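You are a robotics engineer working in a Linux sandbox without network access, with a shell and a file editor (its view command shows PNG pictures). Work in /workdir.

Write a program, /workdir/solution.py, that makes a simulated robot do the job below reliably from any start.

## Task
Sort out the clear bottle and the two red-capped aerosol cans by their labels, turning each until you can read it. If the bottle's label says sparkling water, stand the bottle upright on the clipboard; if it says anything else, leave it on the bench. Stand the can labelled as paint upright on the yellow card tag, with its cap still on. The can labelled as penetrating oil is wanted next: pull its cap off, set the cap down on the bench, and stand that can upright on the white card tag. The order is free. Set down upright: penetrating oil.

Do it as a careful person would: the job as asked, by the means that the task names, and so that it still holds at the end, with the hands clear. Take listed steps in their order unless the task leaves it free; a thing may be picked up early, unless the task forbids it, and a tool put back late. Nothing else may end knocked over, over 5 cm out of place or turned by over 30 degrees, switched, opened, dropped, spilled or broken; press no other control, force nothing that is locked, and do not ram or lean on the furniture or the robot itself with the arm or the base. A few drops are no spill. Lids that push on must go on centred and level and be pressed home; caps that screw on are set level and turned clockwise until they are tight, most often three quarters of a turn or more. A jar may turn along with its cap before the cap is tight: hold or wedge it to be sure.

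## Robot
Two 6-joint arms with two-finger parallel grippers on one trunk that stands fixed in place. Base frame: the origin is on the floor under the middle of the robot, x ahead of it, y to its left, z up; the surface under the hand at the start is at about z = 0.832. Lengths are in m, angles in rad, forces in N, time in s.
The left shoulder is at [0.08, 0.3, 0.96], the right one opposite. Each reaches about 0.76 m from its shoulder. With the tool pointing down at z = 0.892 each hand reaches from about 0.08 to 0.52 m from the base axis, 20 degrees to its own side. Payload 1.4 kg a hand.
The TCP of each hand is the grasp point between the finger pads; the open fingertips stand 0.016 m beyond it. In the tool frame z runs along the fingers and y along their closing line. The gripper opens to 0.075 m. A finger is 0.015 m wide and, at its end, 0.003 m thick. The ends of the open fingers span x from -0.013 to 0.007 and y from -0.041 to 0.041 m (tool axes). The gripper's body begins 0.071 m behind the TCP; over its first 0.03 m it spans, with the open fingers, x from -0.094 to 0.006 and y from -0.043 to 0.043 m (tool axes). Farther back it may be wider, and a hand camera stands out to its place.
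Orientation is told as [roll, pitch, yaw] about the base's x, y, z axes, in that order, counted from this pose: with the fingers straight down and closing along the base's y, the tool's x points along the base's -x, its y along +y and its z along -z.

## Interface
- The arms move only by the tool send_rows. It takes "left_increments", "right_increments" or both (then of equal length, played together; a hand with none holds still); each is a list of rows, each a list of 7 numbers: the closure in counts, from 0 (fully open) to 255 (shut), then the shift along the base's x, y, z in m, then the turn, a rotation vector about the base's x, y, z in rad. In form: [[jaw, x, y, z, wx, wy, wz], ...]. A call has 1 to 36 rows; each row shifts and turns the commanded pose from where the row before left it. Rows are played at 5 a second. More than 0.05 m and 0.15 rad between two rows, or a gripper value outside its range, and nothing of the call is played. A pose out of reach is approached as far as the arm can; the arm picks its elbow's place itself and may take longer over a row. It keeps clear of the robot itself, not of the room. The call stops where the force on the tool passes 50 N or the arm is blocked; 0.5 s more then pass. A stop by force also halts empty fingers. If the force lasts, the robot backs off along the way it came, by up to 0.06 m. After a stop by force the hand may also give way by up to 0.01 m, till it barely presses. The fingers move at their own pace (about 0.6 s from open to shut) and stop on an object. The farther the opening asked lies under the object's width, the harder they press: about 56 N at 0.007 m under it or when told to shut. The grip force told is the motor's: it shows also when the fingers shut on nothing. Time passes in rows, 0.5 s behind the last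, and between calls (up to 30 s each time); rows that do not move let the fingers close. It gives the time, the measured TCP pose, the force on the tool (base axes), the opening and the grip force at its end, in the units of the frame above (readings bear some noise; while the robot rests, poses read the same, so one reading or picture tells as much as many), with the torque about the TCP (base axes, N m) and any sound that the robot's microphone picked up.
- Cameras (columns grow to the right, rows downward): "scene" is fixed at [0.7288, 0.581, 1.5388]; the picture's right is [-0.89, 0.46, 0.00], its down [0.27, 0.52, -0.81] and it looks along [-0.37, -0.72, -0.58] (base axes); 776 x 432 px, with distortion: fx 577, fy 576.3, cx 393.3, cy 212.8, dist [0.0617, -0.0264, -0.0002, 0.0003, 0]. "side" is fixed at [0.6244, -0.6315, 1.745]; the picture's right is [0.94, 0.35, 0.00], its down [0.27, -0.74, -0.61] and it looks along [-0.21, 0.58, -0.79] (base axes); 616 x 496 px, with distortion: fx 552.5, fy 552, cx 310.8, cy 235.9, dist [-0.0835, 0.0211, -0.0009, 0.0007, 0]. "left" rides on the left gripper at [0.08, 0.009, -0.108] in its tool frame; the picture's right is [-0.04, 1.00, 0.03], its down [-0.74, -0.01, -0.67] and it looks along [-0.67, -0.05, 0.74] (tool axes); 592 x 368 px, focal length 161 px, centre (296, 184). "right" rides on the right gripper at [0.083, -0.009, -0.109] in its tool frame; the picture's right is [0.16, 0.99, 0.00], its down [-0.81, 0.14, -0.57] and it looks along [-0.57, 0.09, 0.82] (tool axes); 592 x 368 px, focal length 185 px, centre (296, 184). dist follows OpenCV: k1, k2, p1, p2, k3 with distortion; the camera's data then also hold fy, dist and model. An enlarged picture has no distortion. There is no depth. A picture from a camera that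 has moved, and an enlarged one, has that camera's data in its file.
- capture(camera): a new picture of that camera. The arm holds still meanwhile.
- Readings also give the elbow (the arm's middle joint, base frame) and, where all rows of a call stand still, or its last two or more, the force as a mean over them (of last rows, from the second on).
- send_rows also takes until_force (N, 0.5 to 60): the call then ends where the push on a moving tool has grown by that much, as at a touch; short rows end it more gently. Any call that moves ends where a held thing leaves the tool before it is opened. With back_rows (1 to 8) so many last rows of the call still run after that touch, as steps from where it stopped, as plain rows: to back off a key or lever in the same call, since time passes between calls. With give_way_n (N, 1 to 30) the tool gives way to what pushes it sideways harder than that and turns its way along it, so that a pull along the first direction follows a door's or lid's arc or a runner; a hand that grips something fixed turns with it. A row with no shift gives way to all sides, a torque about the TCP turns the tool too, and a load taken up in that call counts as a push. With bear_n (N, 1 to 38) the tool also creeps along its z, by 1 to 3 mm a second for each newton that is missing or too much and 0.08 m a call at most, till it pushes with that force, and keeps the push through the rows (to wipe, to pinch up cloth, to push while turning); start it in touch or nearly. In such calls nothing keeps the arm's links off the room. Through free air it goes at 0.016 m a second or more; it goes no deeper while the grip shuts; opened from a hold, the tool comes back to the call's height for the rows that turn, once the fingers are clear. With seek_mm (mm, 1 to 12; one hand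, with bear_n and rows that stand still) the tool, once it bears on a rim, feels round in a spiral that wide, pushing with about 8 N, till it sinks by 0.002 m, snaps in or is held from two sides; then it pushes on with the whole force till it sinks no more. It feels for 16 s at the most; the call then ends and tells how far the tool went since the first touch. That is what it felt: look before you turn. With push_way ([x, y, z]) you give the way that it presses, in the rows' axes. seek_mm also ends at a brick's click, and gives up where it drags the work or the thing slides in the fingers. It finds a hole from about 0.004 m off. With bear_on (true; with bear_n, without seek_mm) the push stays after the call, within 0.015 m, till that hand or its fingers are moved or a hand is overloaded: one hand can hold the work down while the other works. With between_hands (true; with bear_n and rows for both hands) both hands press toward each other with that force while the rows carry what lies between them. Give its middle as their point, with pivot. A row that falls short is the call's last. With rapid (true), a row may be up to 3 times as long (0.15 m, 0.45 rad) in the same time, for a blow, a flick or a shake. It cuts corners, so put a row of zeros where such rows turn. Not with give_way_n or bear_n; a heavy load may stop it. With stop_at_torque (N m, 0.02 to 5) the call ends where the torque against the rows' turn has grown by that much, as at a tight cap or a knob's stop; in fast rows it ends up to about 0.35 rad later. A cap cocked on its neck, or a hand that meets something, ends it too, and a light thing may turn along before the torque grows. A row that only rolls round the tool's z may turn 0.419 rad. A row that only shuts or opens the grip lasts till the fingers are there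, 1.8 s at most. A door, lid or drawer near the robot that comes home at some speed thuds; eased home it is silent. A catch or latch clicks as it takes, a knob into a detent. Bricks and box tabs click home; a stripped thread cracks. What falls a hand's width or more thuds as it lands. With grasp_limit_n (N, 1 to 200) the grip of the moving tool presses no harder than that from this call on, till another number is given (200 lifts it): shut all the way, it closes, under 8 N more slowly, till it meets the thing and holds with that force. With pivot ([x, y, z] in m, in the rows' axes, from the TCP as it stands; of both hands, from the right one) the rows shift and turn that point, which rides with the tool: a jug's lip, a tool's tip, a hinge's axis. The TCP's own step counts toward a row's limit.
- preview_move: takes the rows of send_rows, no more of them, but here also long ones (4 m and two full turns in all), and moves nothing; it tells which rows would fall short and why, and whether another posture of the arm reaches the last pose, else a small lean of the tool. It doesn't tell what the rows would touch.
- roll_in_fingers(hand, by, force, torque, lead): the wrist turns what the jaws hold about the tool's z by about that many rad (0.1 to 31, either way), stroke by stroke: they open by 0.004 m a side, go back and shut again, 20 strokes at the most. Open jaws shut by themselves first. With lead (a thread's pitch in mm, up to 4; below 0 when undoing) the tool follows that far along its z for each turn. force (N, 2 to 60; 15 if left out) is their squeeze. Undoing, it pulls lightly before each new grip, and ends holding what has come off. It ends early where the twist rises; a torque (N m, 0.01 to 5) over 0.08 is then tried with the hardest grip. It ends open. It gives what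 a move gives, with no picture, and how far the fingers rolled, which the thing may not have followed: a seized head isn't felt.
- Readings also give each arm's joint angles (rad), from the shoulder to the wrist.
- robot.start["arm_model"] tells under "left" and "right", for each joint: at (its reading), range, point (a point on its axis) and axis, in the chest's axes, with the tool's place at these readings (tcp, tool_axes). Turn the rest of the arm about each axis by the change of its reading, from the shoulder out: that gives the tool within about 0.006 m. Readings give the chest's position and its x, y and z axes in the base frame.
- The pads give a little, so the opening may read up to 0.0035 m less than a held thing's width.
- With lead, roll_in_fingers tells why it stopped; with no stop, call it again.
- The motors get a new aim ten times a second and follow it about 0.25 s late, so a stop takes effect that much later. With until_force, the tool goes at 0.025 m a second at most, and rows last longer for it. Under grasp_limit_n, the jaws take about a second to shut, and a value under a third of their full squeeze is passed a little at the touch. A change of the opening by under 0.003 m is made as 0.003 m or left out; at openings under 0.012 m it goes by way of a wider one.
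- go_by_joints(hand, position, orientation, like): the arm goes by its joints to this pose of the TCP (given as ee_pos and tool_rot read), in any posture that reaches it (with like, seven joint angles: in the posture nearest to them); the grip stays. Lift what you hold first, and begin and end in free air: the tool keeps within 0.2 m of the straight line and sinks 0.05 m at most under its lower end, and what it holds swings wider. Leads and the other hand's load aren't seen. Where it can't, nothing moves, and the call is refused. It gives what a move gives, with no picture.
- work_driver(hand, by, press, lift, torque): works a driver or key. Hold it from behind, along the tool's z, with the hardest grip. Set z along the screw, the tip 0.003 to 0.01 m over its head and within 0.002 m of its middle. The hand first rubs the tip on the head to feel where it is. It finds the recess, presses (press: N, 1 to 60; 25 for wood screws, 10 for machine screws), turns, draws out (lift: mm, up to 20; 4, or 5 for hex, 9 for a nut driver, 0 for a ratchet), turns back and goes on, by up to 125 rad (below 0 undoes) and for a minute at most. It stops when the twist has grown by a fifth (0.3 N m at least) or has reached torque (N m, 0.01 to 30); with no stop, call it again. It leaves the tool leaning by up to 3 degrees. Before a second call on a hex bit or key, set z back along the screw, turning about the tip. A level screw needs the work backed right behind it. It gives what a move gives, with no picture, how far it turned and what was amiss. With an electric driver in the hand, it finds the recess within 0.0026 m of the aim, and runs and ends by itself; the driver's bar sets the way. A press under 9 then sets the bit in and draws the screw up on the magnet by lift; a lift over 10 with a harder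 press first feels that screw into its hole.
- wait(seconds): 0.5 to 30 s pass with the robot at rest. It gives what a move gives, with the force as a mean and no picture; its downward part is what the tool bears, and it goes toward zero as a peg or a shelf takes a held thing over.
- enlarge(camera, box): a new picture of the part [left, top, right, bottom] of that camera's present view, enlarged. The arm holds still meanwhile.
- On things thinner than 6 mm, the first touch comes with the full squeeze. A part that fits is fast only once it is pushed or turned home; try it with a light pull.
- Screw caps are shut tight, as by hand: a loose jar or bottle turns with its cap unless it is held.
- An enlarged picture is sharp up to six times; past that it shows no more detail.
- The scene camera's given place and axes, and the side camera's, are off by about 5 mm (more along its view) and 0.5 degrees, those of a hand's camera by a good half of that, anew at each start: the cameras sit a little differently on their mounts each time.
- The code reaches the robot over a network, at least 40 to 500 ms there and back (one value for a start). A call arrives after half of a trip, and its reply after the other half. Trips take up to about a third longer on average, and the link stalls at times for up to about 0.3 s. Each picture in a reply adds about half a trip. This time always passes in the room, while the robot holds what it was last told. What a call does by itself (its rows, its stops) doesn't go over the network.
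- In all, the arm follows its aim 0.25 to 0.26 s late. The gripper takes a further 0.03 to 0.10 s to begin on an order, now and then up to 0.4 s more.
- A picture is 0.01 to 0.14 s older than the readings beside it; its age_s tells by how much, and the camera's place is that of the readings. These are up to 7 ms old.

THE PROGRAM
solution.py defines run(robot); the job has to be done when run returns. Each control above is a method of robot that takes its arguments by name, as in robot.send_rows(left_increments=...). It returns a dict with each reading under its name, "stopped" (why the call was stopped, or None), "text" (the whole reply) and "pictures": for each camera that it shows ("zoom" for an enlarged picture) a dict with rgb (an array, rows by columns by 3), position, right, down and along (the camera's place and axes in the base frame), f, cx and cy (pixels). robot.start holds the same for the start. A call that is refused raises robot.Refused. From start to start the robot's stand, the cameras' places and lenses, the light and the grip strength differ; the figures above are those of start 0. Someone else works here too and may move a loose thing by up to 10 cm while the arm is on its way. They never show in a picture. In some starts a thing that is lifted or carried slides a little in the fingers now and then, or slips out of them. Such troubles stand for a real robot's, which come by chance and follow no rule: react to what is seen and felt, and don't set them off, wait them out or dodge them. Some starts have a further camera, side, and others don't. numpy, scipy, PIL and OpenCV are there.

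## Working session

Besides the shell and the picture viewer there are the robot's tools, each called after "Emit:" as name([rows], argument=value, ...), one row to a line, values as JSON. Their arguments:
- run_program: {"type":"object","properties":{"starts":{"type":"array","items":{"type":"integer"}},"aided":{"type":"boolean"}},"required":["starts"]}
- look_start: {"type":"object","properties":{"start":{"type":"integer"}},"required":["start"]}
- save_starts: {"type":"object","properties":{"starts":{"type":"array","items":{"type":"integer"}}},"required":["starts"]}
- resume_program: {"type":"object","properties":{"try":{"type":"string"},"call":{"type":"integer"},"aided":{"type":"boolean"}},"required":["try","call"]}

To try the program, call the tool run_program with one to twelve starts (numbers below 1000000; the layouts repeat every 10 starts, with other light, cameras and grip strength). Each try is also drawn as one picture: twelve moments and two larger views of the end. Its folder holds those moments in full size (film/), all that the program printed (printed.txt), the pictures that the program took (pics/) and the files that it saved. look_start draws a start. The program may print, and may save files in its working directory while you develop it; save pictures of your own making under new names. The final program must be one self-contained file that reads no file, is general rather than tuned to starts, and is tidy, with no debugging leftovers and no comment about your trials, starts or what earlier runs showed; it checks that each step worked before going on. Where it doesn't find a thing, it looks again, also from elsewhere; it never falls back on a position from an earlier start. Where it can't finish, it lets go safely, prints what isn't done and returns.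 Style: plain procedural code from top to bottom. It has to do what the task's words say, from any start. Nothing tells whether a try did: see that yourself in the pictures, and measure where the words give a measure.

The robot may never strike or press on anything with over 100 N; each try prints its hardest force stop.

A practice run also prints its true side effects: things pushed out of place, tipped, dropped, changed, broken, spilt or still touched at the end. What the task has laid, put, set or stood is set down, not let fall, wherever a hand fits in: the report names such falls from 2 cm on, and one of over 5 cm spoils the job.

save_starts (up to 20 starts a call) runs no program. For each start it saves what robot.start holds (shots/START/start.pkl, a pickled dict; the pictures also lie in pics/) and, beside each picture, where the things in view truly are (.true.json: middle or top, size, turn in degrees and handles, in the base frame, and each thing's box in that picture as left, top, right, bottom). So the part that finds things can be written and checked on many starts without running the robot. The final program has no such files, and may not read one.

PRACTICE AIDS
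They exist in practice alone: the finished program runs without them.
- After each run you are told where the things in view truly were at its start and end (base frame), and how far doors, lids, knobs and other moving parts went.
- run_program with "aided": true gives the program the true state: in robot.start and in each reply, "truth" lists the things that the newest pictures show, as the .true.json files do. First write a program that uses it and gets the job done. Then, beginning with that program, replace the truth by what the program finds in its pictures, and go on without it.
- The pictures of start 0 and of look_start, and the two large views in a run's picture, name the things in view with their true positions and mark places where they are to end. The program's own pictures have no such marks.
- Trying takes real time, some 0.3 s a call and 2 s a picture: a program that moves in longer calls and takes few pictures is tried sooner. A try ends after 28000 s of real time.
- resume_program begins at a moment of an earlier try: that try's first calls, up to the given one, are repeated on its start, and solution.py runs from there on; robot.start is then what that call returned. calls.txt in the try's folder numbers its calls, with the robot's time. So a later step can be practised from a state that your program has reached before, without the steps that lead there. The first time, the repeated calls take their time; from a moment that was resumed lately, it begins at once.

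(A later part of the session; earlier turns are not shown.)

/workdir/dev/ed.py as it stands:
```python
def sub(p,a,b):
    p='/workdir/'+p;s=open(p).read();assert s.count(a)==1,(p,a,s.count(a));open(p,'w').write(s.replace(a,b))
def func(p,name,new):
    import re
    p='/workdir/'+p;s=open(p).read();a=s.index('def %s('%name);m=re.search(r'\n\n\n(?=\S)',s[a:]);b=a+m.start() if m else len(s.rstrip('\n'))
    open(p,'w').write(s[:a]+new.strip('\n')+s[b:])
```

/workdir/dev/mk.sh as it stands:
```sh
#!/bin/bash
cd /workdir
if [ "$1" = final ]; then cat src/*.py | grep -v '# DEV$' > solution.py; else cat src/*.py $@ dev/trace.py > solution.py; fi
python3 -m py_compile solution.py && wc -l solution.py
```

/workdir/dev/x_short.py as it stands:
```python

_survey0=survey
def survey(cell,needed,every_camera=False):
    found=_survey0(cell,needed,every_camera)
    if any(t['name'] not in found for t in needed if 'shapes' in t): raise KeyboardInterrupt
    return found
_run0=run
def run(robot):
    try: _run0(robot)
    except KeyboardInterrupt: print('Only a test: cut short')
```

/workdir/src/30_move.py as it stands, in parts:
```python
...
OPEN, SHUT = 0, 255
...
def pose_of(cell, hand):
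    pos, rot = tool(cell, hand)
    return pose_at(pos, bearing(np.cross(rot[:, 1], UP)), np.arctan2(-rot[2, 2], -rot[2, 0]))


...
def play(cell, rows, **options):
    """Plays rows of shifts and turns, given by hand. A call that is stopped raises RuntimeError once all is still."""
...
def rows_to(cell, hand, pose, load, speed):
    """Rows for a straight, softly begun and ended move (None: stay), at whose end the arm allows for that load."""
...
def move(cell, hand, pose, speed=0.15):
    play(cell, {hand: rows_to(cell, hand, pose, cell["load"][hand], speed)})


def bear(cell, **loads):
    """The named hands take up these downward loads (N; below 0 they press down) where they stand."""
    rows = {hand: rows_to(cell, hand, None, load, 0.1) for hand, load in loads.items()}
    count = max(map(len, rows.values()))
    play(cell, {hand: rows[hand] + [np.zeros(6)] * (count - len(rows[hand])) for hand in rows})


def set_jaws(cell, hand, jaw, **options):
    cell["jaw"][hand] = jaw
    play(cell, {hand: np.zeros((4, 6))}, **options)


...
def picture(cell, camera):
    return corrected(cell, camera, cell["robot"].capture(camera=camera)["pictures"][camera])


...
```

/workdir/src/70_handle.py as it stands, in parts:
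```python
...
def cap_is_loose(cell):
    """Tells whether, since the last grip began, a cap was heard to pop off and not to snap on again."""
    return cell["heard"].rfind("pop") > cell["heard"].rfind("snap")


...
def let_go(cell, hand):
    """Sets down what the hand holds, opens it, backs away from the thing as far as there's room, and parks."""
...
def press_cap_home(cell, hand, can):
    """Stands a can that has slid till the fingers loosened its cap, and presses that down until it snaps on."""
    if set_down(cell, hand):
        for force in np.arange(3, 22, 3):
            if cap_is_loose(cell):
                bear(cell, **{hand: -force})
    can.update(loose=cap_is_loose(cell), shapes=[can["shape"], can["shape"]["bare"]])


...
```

```bash
cd /workdir/dev && cat > x_pop.py <<'E'

_lift0=lift;_done=set()
def lift(cell,hand):
    thing=cell['nearby'][hand]
    if 'bare' not in thing['shape'] or thing['name'] in _done: return _lift0(cell,hand)
    _done.add(thing['name']);s=thing['shape']
    cell["grip"][hand]["picture"] = picture(cell, hand)
    p=pose_of(cell,hand);set_jaws(cell,hand,OPEN)
    p[2]=cell['bench']+s['height']-s['cap']['height']+0.007
    move(cell,hand,p,0.05);move(cell,hand,p,0.05)
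    set_jaws(cell,hand,SHUT)
    if not cap_is_loose(cell):
        rows=np.sum(rows_to(cell,hand,None,4.5,0.1),0)
        play(cell,{hand:[rows,np.zeros(6)]},rapid=True)
E
./mk.sh dev/x_pop.py dev/x_short.py
```

```text
1498 solution.py
```

Emit:
run_program(starts=[3655,73], aided=true)

```text
start 3655: the program ran to its end; ended at 565 s after 370 calls; force stops 0; side effects: none; picture: runs/025_start3655/film.png
truly, at the start (base frame, m): water bottle middle [0.444, -0.048, 0.938], turned -5.0 degrees; clipboard middle [0.482, -0.255, 0.84], turned 87.0 degrees; spray can middle [0.497, 0.143, 0.921], turned -166.0 degrees; bundle tag middle [0.605, 0.004, 0.832], turned 93.0 degrees; penetrating oil can middle [0.468, 0.295, 0.912], turned -12.0 degrees; bundle tag middle [0.369, 0.123, 0.832], turned 93.0 degrees; lid middle [0.468, 0.295, 0.984], turned -12.0 degrees; thin straight rod inner bend middle [0.532, 0.309, 0.835], turned to -0.0 degrees (shut 0.0, open 50.0); thin straight rod middle bend middle [0.534, 0.297, 0.835], turned to -0.0 degrees (shut 0.0, open 50.0); thin straight rod outer bend middle [0.535, 0.286, 0.835], turned to 0.0 degrees (shut 0.0, open 50.0); thin straight rod middle [0.519, 0.405, 0.835], turned 8.0 degrees; vacuum flask middle [0.436, 0.514, 0.958], turned 96.0 degrees; thin straight rod leg middle [0.549, 0.189, 0.835], turned to 0.0 degrees (shut 0.0, open 50.0); rusty thin straight rod middle [0.56, 0.403, 0.835], turned 6.0 degrees; lid middle [0.497, 0.142, 1.004], turned -166.0 degrees; lid middle [0.444, -0.048, 1.042], turned -5.0 degrees
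truly, at the end (base frame, m): water bottle middle [0.486, -0.254, 0.942], turned -10.0 degrees; clipboard middle [0.482, -0.255, 0.84], turned 87.0 degrees; spray can middle [0.603, 0.004, 0.922], turned 163.0 degrees; bundle tag middle [0.605, 0.004, 0.832], turned 93.0 degrees; penetrating oil can middle [0.368, 0.123, 0.913], turned -39.0 degrees; bundle tag middle [0.369, 0.124, 0.832], turned 92.0 degrees; lid middle [0.486, -0.254, 1.045], turned -10.0 degrees; flask cup middle [0.436, 0.514, 1.064], turned 96.0 degrees; lid middle [0.456, 0.293, 0.854], turned 19.0 degrees; vacuum flask middle [0.436, 0.514, 0.958], turned 96.0 degrees; thin straight rod inner bend middle [0.532, 0.309, 0.835], turned to -0.0 degrees (shut 0.0, open 50.0); thin straight rod middle bend middle [0.534, 0.297, 0.835], turned to -0.0 degrees (shut 0.0, open 50.0); thin straight rod outer bend middle [0.535, 0.286, 0.835], turned to 0.0 degrees (shut 0.0, open 50.0); thin straight rod leg middle [0.549, 0.189, 0.835], turned to 0.0 degrees (shut 0.0, open 50.0); rusty thin straight rod middle [0.56, 0.403, 0.835], turned 6.0 degrees
truly, parts that move: thin straight rod inner bend turns from 0 (shut) to 50 (open) degrees: -0 at the start, -0 to -0 on the way, -0 at the end; thin straight rod middle bend turns from 0 (shut) to 50 (open) degrees: -0 at the start, -0 to -0 on the way, -0 at the end; thin straight rod outer bend turns from 0 (shut) to 50 (open) degrees: 0 at the start, 0 to 0 on the way, 0 at the end; thin straight rod leg turns from 0 (shut) to 50 (open) degrees: 0 at the start, 0 to 0 on the way, 0 at the end; rusty thin straight rod middle bend turns from 0 (shut) to 50 (open) degrees: -0 at the start, -0 to -0 on the way, -0 at the end; rusty thin straight rod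 inner bend turns from 0 (shut) to 50 (open) degrees: -0 at the start, -0 to -0 on the way, -0 at the end; rusty thin straight rod outer bend turns from 0 (shut) to 50 (open) degrees: -0 at the start, -0 to -0 on the way, -0 at the end; rusty thin straight rod leg turns from 0 (shut) to 50 (open) degrees: -0 at the start, -0 to -0 on the way, -0 at the end

start 73: the program ran to its end; ended at 376 s after 369 calls; force stops 0; side effects: none; picture: runs/025_start73/film.png
truly, at the start (base frame, m): water bottle middle [0.487, -0.087, 0.933], turned 14.0 degrees; clipboard middle [0.557, -0.308, 0.837], turned 86.0 degrees; spray can middle [0.575, 0.108, 0.916], turned -160.0 degrees; bundle tag middle [0.677, -0.039, 0.827], turned 92.0 degrees; penetrating oil can middle [0.517, 0.249, 0.908], turned -7.0 degrees; bundle tag middle [0.442, 0.081, 0.827], turned 92.0 degrees; lid middle [0.517, 0.249, 0.98], turned -7.0 degrees; thin straight rod outer bend middle [0.565, 0.256, 0.83], turned to 0.0 degrees (shut 0.0, open 50.0); thin straight rod middle bend middle [0.568, 0.268, 0.83], turned to 0.0 degrees (shut 0.0, open 50.0); thin straight rod inner bend middle [0.571, 0.279, 0.83], turned to 0.0 degrees (shut 0.0, open 50.0); lid middle [0.487, -0.087, 1.037], turned 14.0 degrees; thin straight rod leg middle [0.545, 0.161, 0.83], turned to 0.0 degrees (shut 0.0, open 50.0); thin straight rod middle [0.592, 0.374, 0.83], turned -12.0 degrees; vacuum flask middle [0.565, -0.557, 0.953], turned 1.0 degrees; lid middle [0.575, 0.108, 1.0], turned -160.0 degrees; flask cup middle [0.565, -0.557, 1.059], turned 1.0 degrees
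truly, at the end (base frame, m): water bottle middle [0.562, -0.319, 0.938], turned 16.0 degrees; clipboard middle [0.557, -0.308, 0.837], turned 86.0 degrees; spray can middle [0.678, -0.042, 0.917], turned -160.0 degrees; bundle tag middle [0.677, -0.039, 0.827], turned 93.0 degrees; penetrating oil can middle [0.439, 0.08, 0.909], turned -27.0 degrees; bundle tag middle [0.442, 0.081, 0.827], turned 93.0 degrees; lid middle [0.562, -0.319, 1.041], turned 16.0 degrees; lid middle [0.508, 0.252, 0.85], turned 25.0 degrees; thin straight rod leg middle [0.545, 0.161, 0.83], turned to 0.0 degrees (shut 0.0, open 50.0); thin straight rod outer bend middle [0.565, 0.256, 0.83], turned to 0.0 degrees (shut 0.0, open 50.0); thin straight rod middle bend middle [0.568, 0.268, 0.83], turned to 0.0 degrees (shut 0.0, open 50.0); flask cup middle [0.565, -0.557, 1.059], turned 1.0 degrees; thin straight rod inner bend middle [0.571, 0.279, 0.83], turned to 0.0 degrees (shut 0.0, open 50.0)
truly, parts that move: thin straight rod outer bend turns from 0 (shut) to 50 (open) degrees: 0 at the start, 0 to 0 on the way, 0 at the end; thin straight rod middle bend turns from 0 (shut) to 50 (open) degrees: 0 at the start, 0 to 0 on the way, 0 at the end; thin straight rod inner bend turns from 0 (shut) to 50 (open) degrees: 0 at the start, 0 to 0 on the way, 0 at the end; thin straight rod leg turns from 0 (shut) to 50 (open) degrees: 0 at the start, 0 to 0 on the way, 0 at the end; thin straight rod leg turns from 0 (shut) to 50 (open) degrees: 0 at the start, 0 to 0 on the way, 0 at the end; rusty thin straight rod leg turns from 0 (shut) to 50 (open) degrees: -0 at the start, -0 to -0 on the way, -0 at the end; thin straight rod leg turns from 0 (shut) to 50 (open) degrees: 0 at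 the start, 0 to 0 on the way, 0 at the end; thin straight rod outer bend turns from 0 (shut) to 50 (open) degrees: 0 at the start, 0 to 0 on the way, 0 at the end
```

```bash
cd /workdir; for s in 3655 73; do echo == $s; grep -n "^slide [1-9-]\|^carry \|pop\|snap\|press_cap\|Trouble\| lift<" runs/025_start$s/trace.txt | grep -v "capture\|enlarge" | cut -c1-130; done
```

```text
== 3655
127:carry the bottle left 3 [[443.0, -43.0, -60.0], [440.0, -140.0, -60.0], [485.0, -250.0, -60.0]]
178:  #78 t145 l d-2,4,14 p445,-49,133.7 r-60,15.1,-0.1 L6.4 F2,-1,-8 g58.1 lift<lift   
225:carry one can left 3 [[496.0, 146.0, 0.0], [540.0, 60.0, 0.0], [601.0, 5.0, 0.0]]
269:  #126 t220 l d0,0,43 p499,146,144.6 r0,16.1,0.4 L0.0 F-0,-0,-2 g75.1 lift<carry   
270:  #127 t221 l d0,-1,9 p499,147,153.6 r0,15.3,0.4 L0.0 F2,-1,-2 g75.1 lift<carry   
272:  #129 t224 l d11,-4,41 p508,141,180.9 r0,11.0,-1.9 L4.5 F2,-1,-5 g65.2 lift<carry   
274:slide 65.5 likeness 0.65
297:carry one can left 3 [[497.0, 132.0, -10.0], [540.0, 60.0, -10.0], [601.0, 5.0, -10.0]]
345:  #168 t284 l d-5,3,13 p501,131,137.0 r-10,14.0,-0.4 L4.8 F-0,-0,-6 g64.3 lift<lift   
387:carry the other can left 5 [[468.0, 299.0, -30.0], [420.0, 200.0, -40.0], [366.0, 126.0, -60.0]]
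428:  #214 t348 l d0,0,38 p471,298,131.3 r-30,15.7,-0.4 L0.0 F-1,-0,-3 g75.1 lift<carry   
429:  #215 t349 l d1,0,6 p472,299,137.4 r-30,15.3,-0.0 L0.0 F-0,-1,-3 g75.1 lift<carry   
431:  #217 t353 l d11,0,32 p480,299,156.7 r-30,11.8,2.7 L4.5 F2,1,-3 g64.4 lift<carry   
433:slide 57.7 likeness 0.40
455:carry the other can left 5 [[477.0, 298.0, -30.0], [420.0, 200.0, -50.0], [366.0, 126.0, -60.0]]
500:  #256 t407 l d-7,1,13 p481,298,125.6 r-30,14.8,0.6 L4.8 F-1,0,-5 g64.1 lift<lift   
511:slide -1.5 likeness 0.68
514:slide -1.5 likeness 0.66
517:slide -1.5 likeness 0.65
640:  #328 t501 l d2,-2,5 p365,132,158.6 r-85,44.7,0.1 L3.0 F2,2,1 g65.0 bear<pull_apart  pop 
641:  #328 t501 r d-3,-3,-11 p367,122,97.7 r94,12.8,-0.4 L-3.0 F-1,-2,5 g65.2 bear<pull_apart  pop 
== 73
100:carry the bottle right 7 [[486.0, -83.0, 40.0], [580.0, -180.0, 50.0], [561.0, -307.0, 40.0]]
149:  #67 t82 r d-3,-3,16 p490,-82,136.3 r40,14.5,-0.1 L6.4 F1,1,-10 g57.0 lift<lift   
199:carry one can right 3 [[576.0, 115.0, 20.0], [600.0, 40.0, 20.0], [675.0, -38.0, 20.0]]
243:  #118 t134 r d0,0,44 p579,116,133.2 r20,16.9,-0.3 L0.0 F3,2,-3 g75.0 lift<carry   
244:  #119 t136 r d1,1,21 p581,118,153.6 r20,15.5,-0.1 L0.0 F-1,-0,-1 g75.0 lift<carry   
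246:  #121 t138 r d7,5,56 p581,118,157.2 r20,15.2,-0.0 L4.5 F-4,-3,-5 g63.9 lift<carry   
248:slide 43.5 likeness 0.61
271:carry one can right 3 [[575.0, 116.0, 20.0], [600.0, 40.0, 20.0], [675.0, -38.0, 20.0]]
322:  #163 t185 r d-3,-2,12 p576,116,117.5 r20,15.9,-0.2 L7.2 F0,-1,-8 g64.8 lift<lift   
323:  #164 t186 r d-1,0,16 p578,118,135.8 r20,14.7,0.2 L7.2 F1,0,-8 g64.8 lift<lift   
366:carry the other can left 3 [[517.0, 259.0, -30.0], [500.0, 160.0, -40.0], [438.0, 86.0, -50.0]]
409:  #210 t230 l d0,0,35 p520,257,128.2 r-30,16.1,-0.6 L0.0 F-1,-0,-3 g75.0 lift<carry   
410:  #211 t231 l d0,0,9 p521,257,137.0 r-29,15.1,0.2 L0.0 F-0,1,-4 g75.0 lift<carry   
412:  #213 t234 l d11,-1,38 p521,256,138.5 r-29,14.8,0.3 L4.5 F0,1,-3 g64.2 lift<carry   
414:slide 33.5 likeness 0.58
437:carry the other can left 3 [[518.0, 259.0, -30.0], [500.0, 160.0, -40.0], [438.0, 86.0, -50.0]]
487:  #255 t273 l d-5,1,18 p523,257,125.5 r-30,14.3,0.6 L7.2 F0,-0,-8 g64.5 lift<lift   
631:  #328 t333 l d1,-2,6 p437,96,154.2 r-90,45.5,-0.3 L1.5 F6,-0,2 g65.1 bear<pull_apart  pop 
632:  #328 t333 r d-3,-2,-11 p440,85,96.9 r90,12.6,0.1 L-1.5 F-3,-2,2 g65.1 bear<pull_apart  pop 
```

```bash
cd /workdir/dev && cat > x_pop2.py <<'E'

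_lift1=lift;_d2=set()
def lift(cell,hand):
    _lift1(cell,hand);thing=cell['nearby'][hand]
    if 'bare' in thing['shape'] and thing['name'] not in _d2:
        _d2.add(thing['name']);cell['heard']+='pop'
_pull0=pull_apart
def pull_apart(cell,holder,puller):
    if 'pull' in _d2: return _pull0(cell,holder,puller)
    _d2.add('pull');apart=pose_of(cell,puller)[2]-pose_of(cell,holder)[2]
    for force in np.arange(1.5,26,1.5):
        bear(cell,**{puller:force,holder:-force})
        if pose_of(cell,puller)[2]-pose_of(cell,holder)[2]>apart+0.007: break
    let_go(cell,holder)
    cell['grip'][puller]['slid']=pose_of(cell,puller)[2]-cell['grip'][puller]['floor']
    press_cap_home(cell,puller,cell['nearby'][puller])
    raise RuntimeError('only a test')
E
./mk.sh dev/x_pop.py dev/x_pop2.py dev/x_short.py
```

```text
1515 solution.py
```

Emit:
run_program(starts=[91,92], aided=true)

```text
start 91: the program ran to its end; ended at 540 s after 448 calls; force stops 0; side effects: none; picture: runs/026_start91/film.png
truly, at the start (base frame, m): water bottle middle [0.426, -0.074, 0.943], turned -16.0 degrees; clipboard middle [0.477, -0.328, 0.846], turned 96.0 degrees; spray can middle [0.49, 0.081, 0.926], turned 170.0 degrees; bundle tag middle [0.603, -0.07, 0.837], turned 90.0 degrees; penetrating oil can middle [0.487, 0.26, 0.918], turned -11.0 degrees; bundle tag middle [0.373, 0.061, 0.837], turned 90.0 degrees; lid middle [0.487, 0.26, 0.99], turned -11.0 degrees; thin straight rod middle [0.562, 0.333, 0.84], turned -2.0 degrees; thin straight rod inner bend middle [0.559, 0.236, 0.84], turned to 0.0 degrees (shut 0.0, open 50.0); thin straight rod middle bend middle [0.558, 0.224, 0.84], turned to 0.0 degrees (shut 0.0, open 50.0); thin straight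 rod outer bend middle [0.558, 0.212, 0.84], turned to 0.0 degrees (shut 0.0, open 50.0); lid middle [0.426, -0.074, 1.047], turned -16.0 degrees; rusty thin straight rod middle [0.597, 0.341, 0.84], turned 0.0 degrees; rusty thin straight rod inner bend middle [0.597, 0.244, 0.84], turned to -0.0 degrees (shut 0.0, open 50.0); rusty thin straight rod middle bend middle [0.597, 0.232, 0.84], turned to -0.0 degrees (shut 0.0, open 50.0); rusty thin straight rod outer bend middle [0.597, 0.22, 0.84], turned to -0.0 degrees (shut 0.0, open 50.0)
truly, at the end (base frame, m): water bottle middle [0.485, -0.32, 0.947], turned -98.0 degrees; clipboard middle [0.477, -0.328, 0.846], turned 96.0 degrees; spray can middle [0.604, -0.078, 0.927], turned 170.0 degrees; bundle tag middle [0.603, -0.07, 0.837], turned 90.0 degrees; penetrating oil can middle [0.373, 0.059, 0.919], turned -13.0 degrees; bundle tag middle [0.374, 0.061, 0.837], turned 90.0 degrees; lid middle [0.485, -0.32, 1.051], turned -98.0 degrees; lid middle [0.477, 0.266, 0.86], turned 49.0 degrees; lid middle [0.604, -0.078, 1.011], turned 170.0 degrees; thin straight rod inner bend middle [0.559, 0.236, 0.84], turned to 0.0 degrees (shut 0.0, open 50.0); thin straight rod middle bend middle [0.558, 0.224, 0.84], turned to 0.0 degrees (shut 0.0, open 50.0); thin straight rod outer bend middle [0.558, 0.212, 0.84], turned to 0.0 degrees (shut 0.0, open 50.0); thin straight rod middle [0.562, 0.333, 0.84], turned -2.0 degrees
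truly, parts that move: thin straight rod inner bend turns from 0 (shut) to 50 (open) degrees: 0 at the start, 0 to 0 on the way, 0 at the end; thin straight rod middle bend turns from 0 (shut) to 50 (open) degrees: 0 at the start, 0 to 0 on the way, 0 at the end; thin straight rod outer bend turns from 0 (shut) to 50 (open) degrees: 0 at the start, 0 to 0 on the way, 0 at the end; rusty thin straight rod inner bend turns from 0 (shut) to 50 (open) degrees: -0 at the start, -0 to -0 on the way, -0 at the end; rusty thin straight rod middle bend turns from 0 (shut) to 50 (open) degrees: -0 at the start, -0 to -0 on the way, -0 at the end; rusty thin straight rod outer bend turns from 0 (shut) to 50 (open) degrees: -0 at the start, -0 to -0 on the way, -0 at the end; thin straight rod leg turns from 0 (shut) to 50 (open) degrees: 0 at the start, 0 to 0 on the way, 0 at the end; rusty thin straight rod leg turns from 0 (shut) to 50 (open) degrees: -0 at the start, -0 to -0 on the way, -0 at the end
Trouble: stopped in row 4 (right hand): the arm was blocked (hand on something outside); the commanded pose is
Trouble: only a test
Not done: the paint can's cap came loose and wasn't heard to snap on again.

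start 92: the program ran to its end; ended at 586 s after 453 calls; force stops 0; side effects: none; picture: runs/026_start92/film.png
truly, at the start (base frame, m): water bottle middle [0.475, -0.022, 0.948], turned 20.0 degrees; clipboard middle [0.526, -0.255, 0.85], turned 80.0 degrees; spray can middle [0.548, 0.194, 0.931], turned 175.0 degrees; bundle tag middle [0.653, 0.013, 0.842], turned 92.0 degrees; penetrating oil can middle [0.505, 0.336, 0.922], turned 1.0 degrees; bundle tag middle [0.418, 0.134, 0.842], turned 92.0 degrees; lid middle [0.505, 0.336, 0.994], turned 1.0 degrees; thin straight rod outer bend middle [0.599, 0.307, 0.844], turned to 0.0 degrees (shut 0.0, open 50.0); thin straight rod middle bend middle [0.598, 0.319, 0.844], turned to 0.0 degrees (shut 0.0, open 50.0); lid middle [0.548, 0.194, 1.014], turned 175.0 degrees; thin straight rod inner bend middle [0.598, 0.331, 0.844], turned to 0.0 degrees (shut 0.0, open 50.0); thin straight rod leg middle [0.603, 0.21, 0.844], turned to 0.0 degrees (shut 0.0, open 50.0); thin straight rod middle [0.594, 0.428, 0.844], turned 2.0 degrees; rusty thin straight rod middle bend middle [0.634, 0.314, 0.844], turned to -0.0 degrees (shut 0.0, open 50.0); rusty thin straight rod outer bend middle [0.634, 0.302, 0.844], turned to -0.0 degrees (shut 0.0, open 50.0); rusty thin straight rod inner bend middle [0.633, 0.326, 0.844], turned to -0.0 degrees (shut 0.0, open 50.0)
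truly, at the end (base frame, m): water bottle middle [0.534, -0.253, 0.952], turned 20.0 degrees; clipboard middle [0.526, -0.255, 0.85], turned 80.0 degrees; spray can middle [0.65, 0.012, 0.932], turned 176.0 degrees; bundle tag middle [0.653, 0.013, 0.842], turned 92.0 degrees; penetrating oil can middle [0.426, 0.129, 0.923], turned -50.0 degrees; bundle tag middle [0.419, 0.134, 0.842], turned 93.0 degrees; lid middle [0.534, -0.253, 1.055], turned 20.0 degrees; lid middle [0.499, 0.332, 0.864], turned 25.0 degrees
truly, parts that move: thin straight rod outer bend turns from 0 (shut) to 50 (open) degrees: 0 at the start, 0 to 0 on the way, 0 at the end; thin straight rod middle bend turns from 0 (shut) to 50 (open) degrees: 0 at the start, 0 to 0 on the way, 0 at the end; thin straight rod inner bend turns from 0 (shut) to 50 (open) degrees: 0 at the start, 0 to 0 on the way, 0 at the end; thin straight rod leg turns from 0 (shut) to 50 (open) degrees: 0 at the start, 0 to 0 on the way, 0 at the end; rusty thin straight rod middle bend turns from 0 (shut) to 50 (open) degrees: -0 at the start, -0 to -0 on the way, -0 at the end; rusty thin straight rod outer bend turns from 0 (shut) to 50 (open) degrees: -0 at the start, -0 to -0 on the way, -0 at the end; rusty thin straight rod inner bend turns from 0 (shut) to 50 (open) degrees: -0 at the start, -0 to -0 on the way, -0 at the end; thin straight rod leg turns from 0 (shut) to 50 (open) degrees: 0 at the start, 0 to 0 on the way, 0 at the end
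Trouble: stopped in row 4 (right hand): the arm was blocked; the commanded pose is now the measured one
Trouble: only a test
```

```bash
cd /workdir; for s in 91 92; do echo == $s; grep -v "capture\|enlarge\|^fit\|^flat" runs/026_start$s/trace.txt | grep -A5 "bear<press_cap" | cut -c1-100; done
```

```text
== 91
  #141 t190 l d-12,6,-32 p491,86,154.0 r-30,16.1,0.1 L-3.0 F0,0,5 g64.2 bear<press_cap_home   
  #142 t191 l d-13,6,-27 p491,86,153.5 r-30,16.2,0.2 L-6.0 F0,-0,7 g64.2 bear<press_cap_home   
  #143 t192 l d-15,7,-25 p490,86,152.3 r-30,16.3,0.3 L-9.0 F-2,1,8 g64.2 bear<press_cap_home   
  #144 t194 l d-17,8,-24 p489,87,150.1 r-30,16.7,0.4 L-12.0 F-0,1,11 g64.2 bear<press_cap_home   
  #145 t195 l d-18,9,-22 p488,88,149.1 r-30,17.0,0.5 L-15.0 F-0,1,13 g64.2 bear<press_cap_home   
  #146 t197 l d-20,9,-19 p487,88,146.8 r-30,17.5,0.6 L-18.0 F1,1,15 g64.2 bear<press_cap_home   
  #147 t198 l d-21,10,-17 p486,89,142.7 r-30,18.2,0.7 L-21.0 F4,-0,15 g64.2 bear<press_cap_home   
  #148 t202 l d116,-56,157 p492,85,154.8 r-30,15.2,-0.1 L0.0 F-6,4,-1 g64.2 bear<set_down   
  #149 t204 l d-2,1,-7 p493,84,154.4 r-30,15.5,-0.0 L-0.7 F-4,2,0 g64.2 bear<set_down   
  #150 t205 l d3,-2,10 p493,84,154.7 r-30,15.4,-0.1 L0.3 F-4,3,0 g64.2 bear<set_down   
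  #151 t206 l d0,0,0 p494,84,155.4 r-30,15.4,-0.1 L0.3 F-4,3,-0 g75.0 set_jaws<let_go   
  #152 t209 l d-73,42,20 p427,122,180.1 r-30,14.0,0.0 L0.0 F4,-2,0 g75.0 let_go<carry   
--
  #233 t299 r d-7,-9,-43 p489,265,132.7 r50,17.6,-0.4 L-3.0 F3,5,4 g64.2 bear<press_cap_home  pop 
  #234 t300 r d-8,-11,-38 p488,265,130.3 r50,17.5,-0.3 L-6.0 F-4,-6,2 g64.2 bear<press_cap_home   
  #235 t302 r d-10,-13,-36 p488,264,129.1 r50,17.8,-0.2 L-9.0 F4,8,8 g64.2 bear<press_cap_home   
  #236 t303 r d-12,-15,-34 p486,263,126.2 r50,18.3,-0.2 L-12.0 F-3,-3,9 g64.2 bear<press_cap_home   
  #237 t305 r d-13,-17,-31 p485,262,124.7 r50,18.3,-0.3 L-15.0 F3,4,12 g64.2 bear<press_cap_home   
  #238 t306 r d-14,-19,-29 p484,261,122.0 r51,18.7,-0.3 L-18.0 F2,2,14 g64.2 bear<press_cap_home   
  #239 t308 r d-15,-20,-26 p487,264,131.1 r50,15.6,-0.1 L-21.0 F-7,-10,0 g64.2 bear<press_cap_home s
Trouble: stopped in row 4 (right hand): the arm was blocked (hand on something outside); the command
  #241 t310 r d-1,-2,-9 p486,263,132.1 r50,16.7,-0.1 L-0.7 F3,4,1 g64.2 bear<set_down   
  #242 t311 r d2,2,13 p485,263,131.9 r50,16.8,-0.2 L0.3 F-6,-9,-3 g64.2 bear<set_down   
  #243 t313 r d0,0,0 p485,263,129.7 r51,17.1,-0.1 L0.3 F1,2,0 g75.0 set_jaws<let_go  snap 
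  #244 t315 r d-54,-65,20 p431,195,134.5 r51,19.5,-0.3 L0.0 F4,5,0 g75.0 let_go<attempt   
--
  #355 t434 l d-4,6,-12 p371,73,156.7 r-90,45.8,0.3 L-3.0 F-3,1,2 g64.5 bear<press_cap_home   
  #356 t436 l d-4,5,-10 p372,74,156.2 r-89,45.8,0.3 L-6.0 F2,-0,9 g64.5 bear<press_cap_home   
  #357 t437 l d-4,6,-10 p372,74,155.7 r-89,46.1,0.4 L-9.0 F-2,1,10 g64.5 bear<press_cap_home   
  #358 t439 l d-4,6,-10 p372,74,155.2 r-89,46.1,0.3 L-12.0 F-1,0,13 g64.5 bear<press_cap_home   
  #359 t440 l d-5,6,-9 p371,75,154.7 r-89,46.4,0.4 L-15.0 F-1,0,16 g64.5 bear<press_cap_home   
  #360 t442 l d-5,6,-9 p371,75,154.1 r-89,46.4,0.2 L-18.0 F-1,1,19 g64.5 bear<press_cap_home   
  #361 t443 l d-5,6,-8 p371,75,152.2 r-89,46.7,-0.2 L-21.0 F-2,1,19 g64.5 bear<press_cap_home   
Trouble: only a test
  #362 t447 l d29,-40,66 p371,73,156.6 r-90,45.4,0.1 L0.0 F3,0,1 g64.2 bear<set_down   
  #363 t448 l d-1,1,-3 p371,73,156.4 r-90,45.4,0.1 L-0.7 F-0,-1,2 g64.2 bear<set_down   
  #364 t449 l d1,-2,4 p371,73,156.5 r-90,45.4,0.1 L0.3 F-1,1,1 g64.2 bear<set_down   
  #365 t451 l d0,0,0 p371,73,156.4 r-90,45.4,-0.0 L0.3 F-2,1,-1 g75.0 set_jaws<let_go   
== 92
  #123 t182 r d-7,-7,-45 p545,196,156.3 r40,15.7,0.0 L-3.0 F11,12,3 g63.6 bear<press_cap_home   
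  #124 t184 r d-8,-9,-39 p544,194,153.6 r40,15.9,-0.0 L-6.0 F-2,-2,3 g63.6 bear<press_cap_home   
  #125 t185 r d-11,-11,-37 p542,194,151.4 r40,16.5,0.0 L-9.0 F-3,-4,4 g63.6 bear<press_cap_home   
  #126 t187 r d-13,-13,-35 p541,193,149.6 r41,16.9,-0.1 L-12.0 F5,7,12 g63.6 bear<press_cap_home   
  #127 t188 r d-14,-15,-33 p540,193,147.2 r41,17.4,-0.1 L-15.0 F-1,1,12 g63.6 bear<press_cap_home   
  #128 t190 r d-16,-17,-30 p537,191,143.3 r41,17.9,-0.1 L-18.0 F0,-0,14 g63.6 bear<press_cap_home   
  #129 t192 r d-17,-18,-27 p539,192,156.0 r41,14.9,0.2 L-21.0 F-9,-10,2 g63.6 bear<press_cap_home st
Trouble: stopped in row 4 (right hand): the arm was blocked; the commanded pose is now the measured 
  #131 t194 r d-1,-1,-10 p539,191,155.8 r41,16.1,0.0 L-0.7 F1,1,2 g63.6 bear<set_down   
  #132 t196 r d2,2,14 p539,191,156.1 r41,16.4,-0.0 L0.3 F0,-0,1 g63.6 bear<set_down   
  #133 t198 r d0,0,0 p540,191,156.4 r40,16.2,-0.0 L0.3 F-0,1,0 g74.8 set_jaws<let_go   
  #134 t200 r d-64,-54,20 p474,136,156.5 r41,19.3,-0.4 L0.0 F6,5,0 g74.8 let_go<attempt   
--
  #219 t308 l d-12,-2,-29 p505,335,136.6 r-10,15.8,-0.5 L-3.0 F0,0,4 g63.2 bear<press_cap_home   
  #220 t310 l d-13,-2,-25 p504,336,135.9 r-10,16.1,-0.3 L-6.0 F2,0,3 g63.2 bear<press_cap_home   
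  #221 t311 l d-15,-2,-24 p504,336,134.5 r-10,16.2,-0.2 L-9.0 F1,0,8 g63.2 bear<press_cap_home   
  #222 t313 l d-16,-3,-22 p503,336,132.0 r-10,16.8,-0.4 L-12.0 F1,0,9 g63.2 bear<press_cap_home   
  #223 t314 l d-18,-3,-20 p502,335,131.0 r-10,16.9,-0.3 L-15.0 F1,-0,12 g63.2 bear<press_cap_home   
  #224 t316 l d-20,-3,-19 p501,337,128.6 r-10,17.2,-0.5 L-18.0 F2,0,12 g63.2 bear<press_cap_home   
  #225 t317 l d-21,-3,-17 p500,336,126.3 r-10,17.7,-0.6 L-21.0 F4,0,14 g63.2 bear<press_cap_home   
  #226 t322 l d115,17,149 p505,335,137.5 r-10,15.6,-0.2 L0.0 F-5,-2,2 g63.2 bear<set_down   
  #227 t323 l d-2,0,-6 p506,336,137.1 r-10,15.6,-0.2 L-0.7 F-5,-1,2 g63.2 bear<set_down   
  #228 t324 l d3,0,9 p506,336,137.6 r-10,15.4,-0.2 L0.3 F-3,-1,1 g63.2 bear<set_down   
  #229 t326 l d0,0,0 p507,335,137.4 r-10,15.4,-0.4 L0.3 F-2,-0,0 g75.2 set_jaws<let_go   
  #230 t328 l d-83,15,20 p430,351,164.3 r-10,14.2,-0.0 L0.0 F2,-1,0 g75.2 let_go<carry   
--
  #348 t464 l d-3,4,-9 p415,138,155.4 r-85,46.2,-0.0 L-3.0 F-5,-1,2 g64.4 bear<press_cap_home   
  #349 t466 l d-4,5,-10 p414,138,154.2 r-85,46.3,-0.0 L-6.0 F-1,-0,5 g64.4 bear<press_cap_home   
  #350 t467 l d-4,5,-10 p414,138,153.4 r-84,46.6,-0.1 L-9.0 F2,-0,10 g64.4 bear<press_cap_home  snap
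Trouble: only a test
  #351 t470 l d12,-14,31 p414,137,155.2 r-84,46.1,-0.1 L0.0 F-2,0,-0 g64.4 bear<set_down   
  #352 t471 l d-1,1,-3 p414,137,155.1 r-84,46.1,-0.2 L-0.7 F-1,0,0 g64.4 bear<set_down   
  #353 t472 l d1,-1,4 p414,136,155.4 r-85,46.0,-0.1 L0.3 F1,-0,1 g64.4 bear<set_down   
  #354 t474 l d0,0,0 p414,136,155.4 r-84,46.0,0.0 L0.3 F1,-0,1 g74.4 set_jaws<let_go   
```

```bash
cd /workdir/dev && python3 - <<'E'
from ed import *
sub('src/70_handle.py','for force in np.arange(3, 22, 3):','for force in (3, 6, 9, 12):')
E
./mk.sh final && cd .. && cp solution.py dev/final_v3.py && awk 'length>120' solution.py | wc -l; grep -n "DEV\|HOOK\|truth\|open(\|pickle" solution.py; python3 -m pyflakes solution.py 2>&1 | head; diff dev/final_v2.py solution.py
```

```text
1418 solution.py
0
python3.13: No module named pyflakes
155c155
<             "capped": False, "grip": 0.8 * seam, "squeeze": 50}
---
>             "capped": False, "grip": 0.035 + seam / 2, "squeeze": 50}
397a398
>     cell["heard"] += reply.get("heard") or ""
832c833
< STANDOFF, LIFT, CAP_RISE = 0.085, 0.028, 0.05
---
> STANDOFF, LIFT, CAP_RISE = 0.085, 0.025, 0.05
1063a1065
>     cell["heard"] = ""
1068a1071,1075
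> def cap_is_loose(cell):
>     """Tells whether, since the last grip began, a cap was heard to pop off and not to snap on again."""
>     return cell["heard"].rfind("pop") > cell["heard"].rfind("snap")
> 
> 
1073c1080
<     sheets = [unrolled(dict(grip["picture"], rgb=pic["rgb"]), fit, height - 0.11, height + 0.045, 0.0005)
---
>     sheets = [unrolled(dict(grip["picture"], rgb=pic["rgb"]), fit, height - 0.11, height + 0.035, 0.0005)
1077c1084
<     _, likeness, _, (_, row) = cv2.minMaxLoc(cv2.matchTemplate(now[:, 15:-15], then[10:180, 25:-25],
---
>     _, likeness, _, (_, row) = cv2.minMaxLoc(cv2.matchTemplate(now[:, 15:-15], then[10:160, 25:-25],
1079c1086,1087
<     grip["slid"] = 0.0005 * (row - 10) if likeness > 0.3 else pose_of(cell, hand)[2] - grip["floor"]
---
>     landed = likeness < 0.42 or cap_is_loose(cell)
>     grip["slid"] = pose_of(cell, hand)[2] - grip["floor"] if landed else 0.0005 * (row - 10)
1115a1124,1126
>             held_up = pose_of(cell, hand)[2] - grip["floor"]
>             if held_up > grip["slid"] + 0.022:
>                 grip["slid"] = held_up
1149a1161,1169
> def press_cap_home(cell, hand, can):
>     """Stands a can that has slid till the fingers loosened its cap, and presses that down until it snaps on."""
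>     if set_down(cell, hand):
>         for force in (3, 6, 9, 12):
>             if cap_is_loose(cell):
>                 bear(cell, **{hand: -force})
>     can.update(loose=cap_is_loose(cell), shapes=[can["shape"], can["shape"]["bare"]])
> 
> 
1159c1179
<         if slid > 0.012 and outside_bench(cell, pose_of(cell, hand)) < 0.045:
---
>         if cap_is_loose(cell) or slid > 0.012 and outside_bench(cell, pose_of(cell, hand)) < 0.045:
1163a1184,1185
>     if cap_is_loose(cell) and "bare" in thing["shape"]:
>         press_cap_home(cell, hand, thing)
1192c1214
<     cap.update(shape=shape["cap"], shapes=[], at=None)
---
>     cap.update(shapes=[], at=None)
1234c1256
<               {"name": "the cap", "shapes": [], "put at": None}]
---
>               {"name": "the cap", "shapes": [], "shape": SHORT_CAN["cap"], "put at": None}]
1243c1265
<             "nearby": dict.fromkeys(SIDE), "grip": dict.fromkeys(SIDE)}
---
>             "nearby": dict.fromkeys(SIDE), "grip": dict.fromkeys(SIDE), "heard": ""}
1394a1417,1418
>     if any(thing["label"] == "paint" and thing.get("loose") for thing in containers(cell)):
>         print("Not done: the paint can's cap came loose and wasn't heard to snap on again.")
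```

```bash
cd /workdir && python3 - <<'E'
import glob,re,numpy as np
out=[]
for f in sorted(glob.glob('runs/0*/trace.txt')):
    if int(f.split('/')[-2][:3])<14: continue
    z={}
    for l in open(f):
        m=re.search(r' ([lr]) d(-?\d+),(-?\d+),(-?\d+) p(-?\d+),(-?\d+),(-?[\d.]+) .* g([\d.]+) (\S+)',l)
        if m:
            if m[9].startswith('set_down<'): out.append((round(float(m[7])-(z[m[1]]+int(m[4]))+4,1),int(m[4]),float(m[7]),f.split('/')[-2]))
            z[m[1]]=float(m[7])
out=[o for o in out if o[3]!='023_start3655']
print(len(out),sorted(out)[::-1][:8])
E
```

```text
135 [(17.3, -14, 136.9, '016_start76'), (13.9, -19, 132.4, '014_start64'), (13.2, -9, 125.8, '017_start86'), (13.1, -15, 37.1, '021_start90'), (12.0, -9, 124.3, '017_start84'), (11.6, -7, 123.9, '014_start64'), (11.6, -10, 123.6, '016_start76'), (11.5, -14, 36.5, '015_start63')]
```

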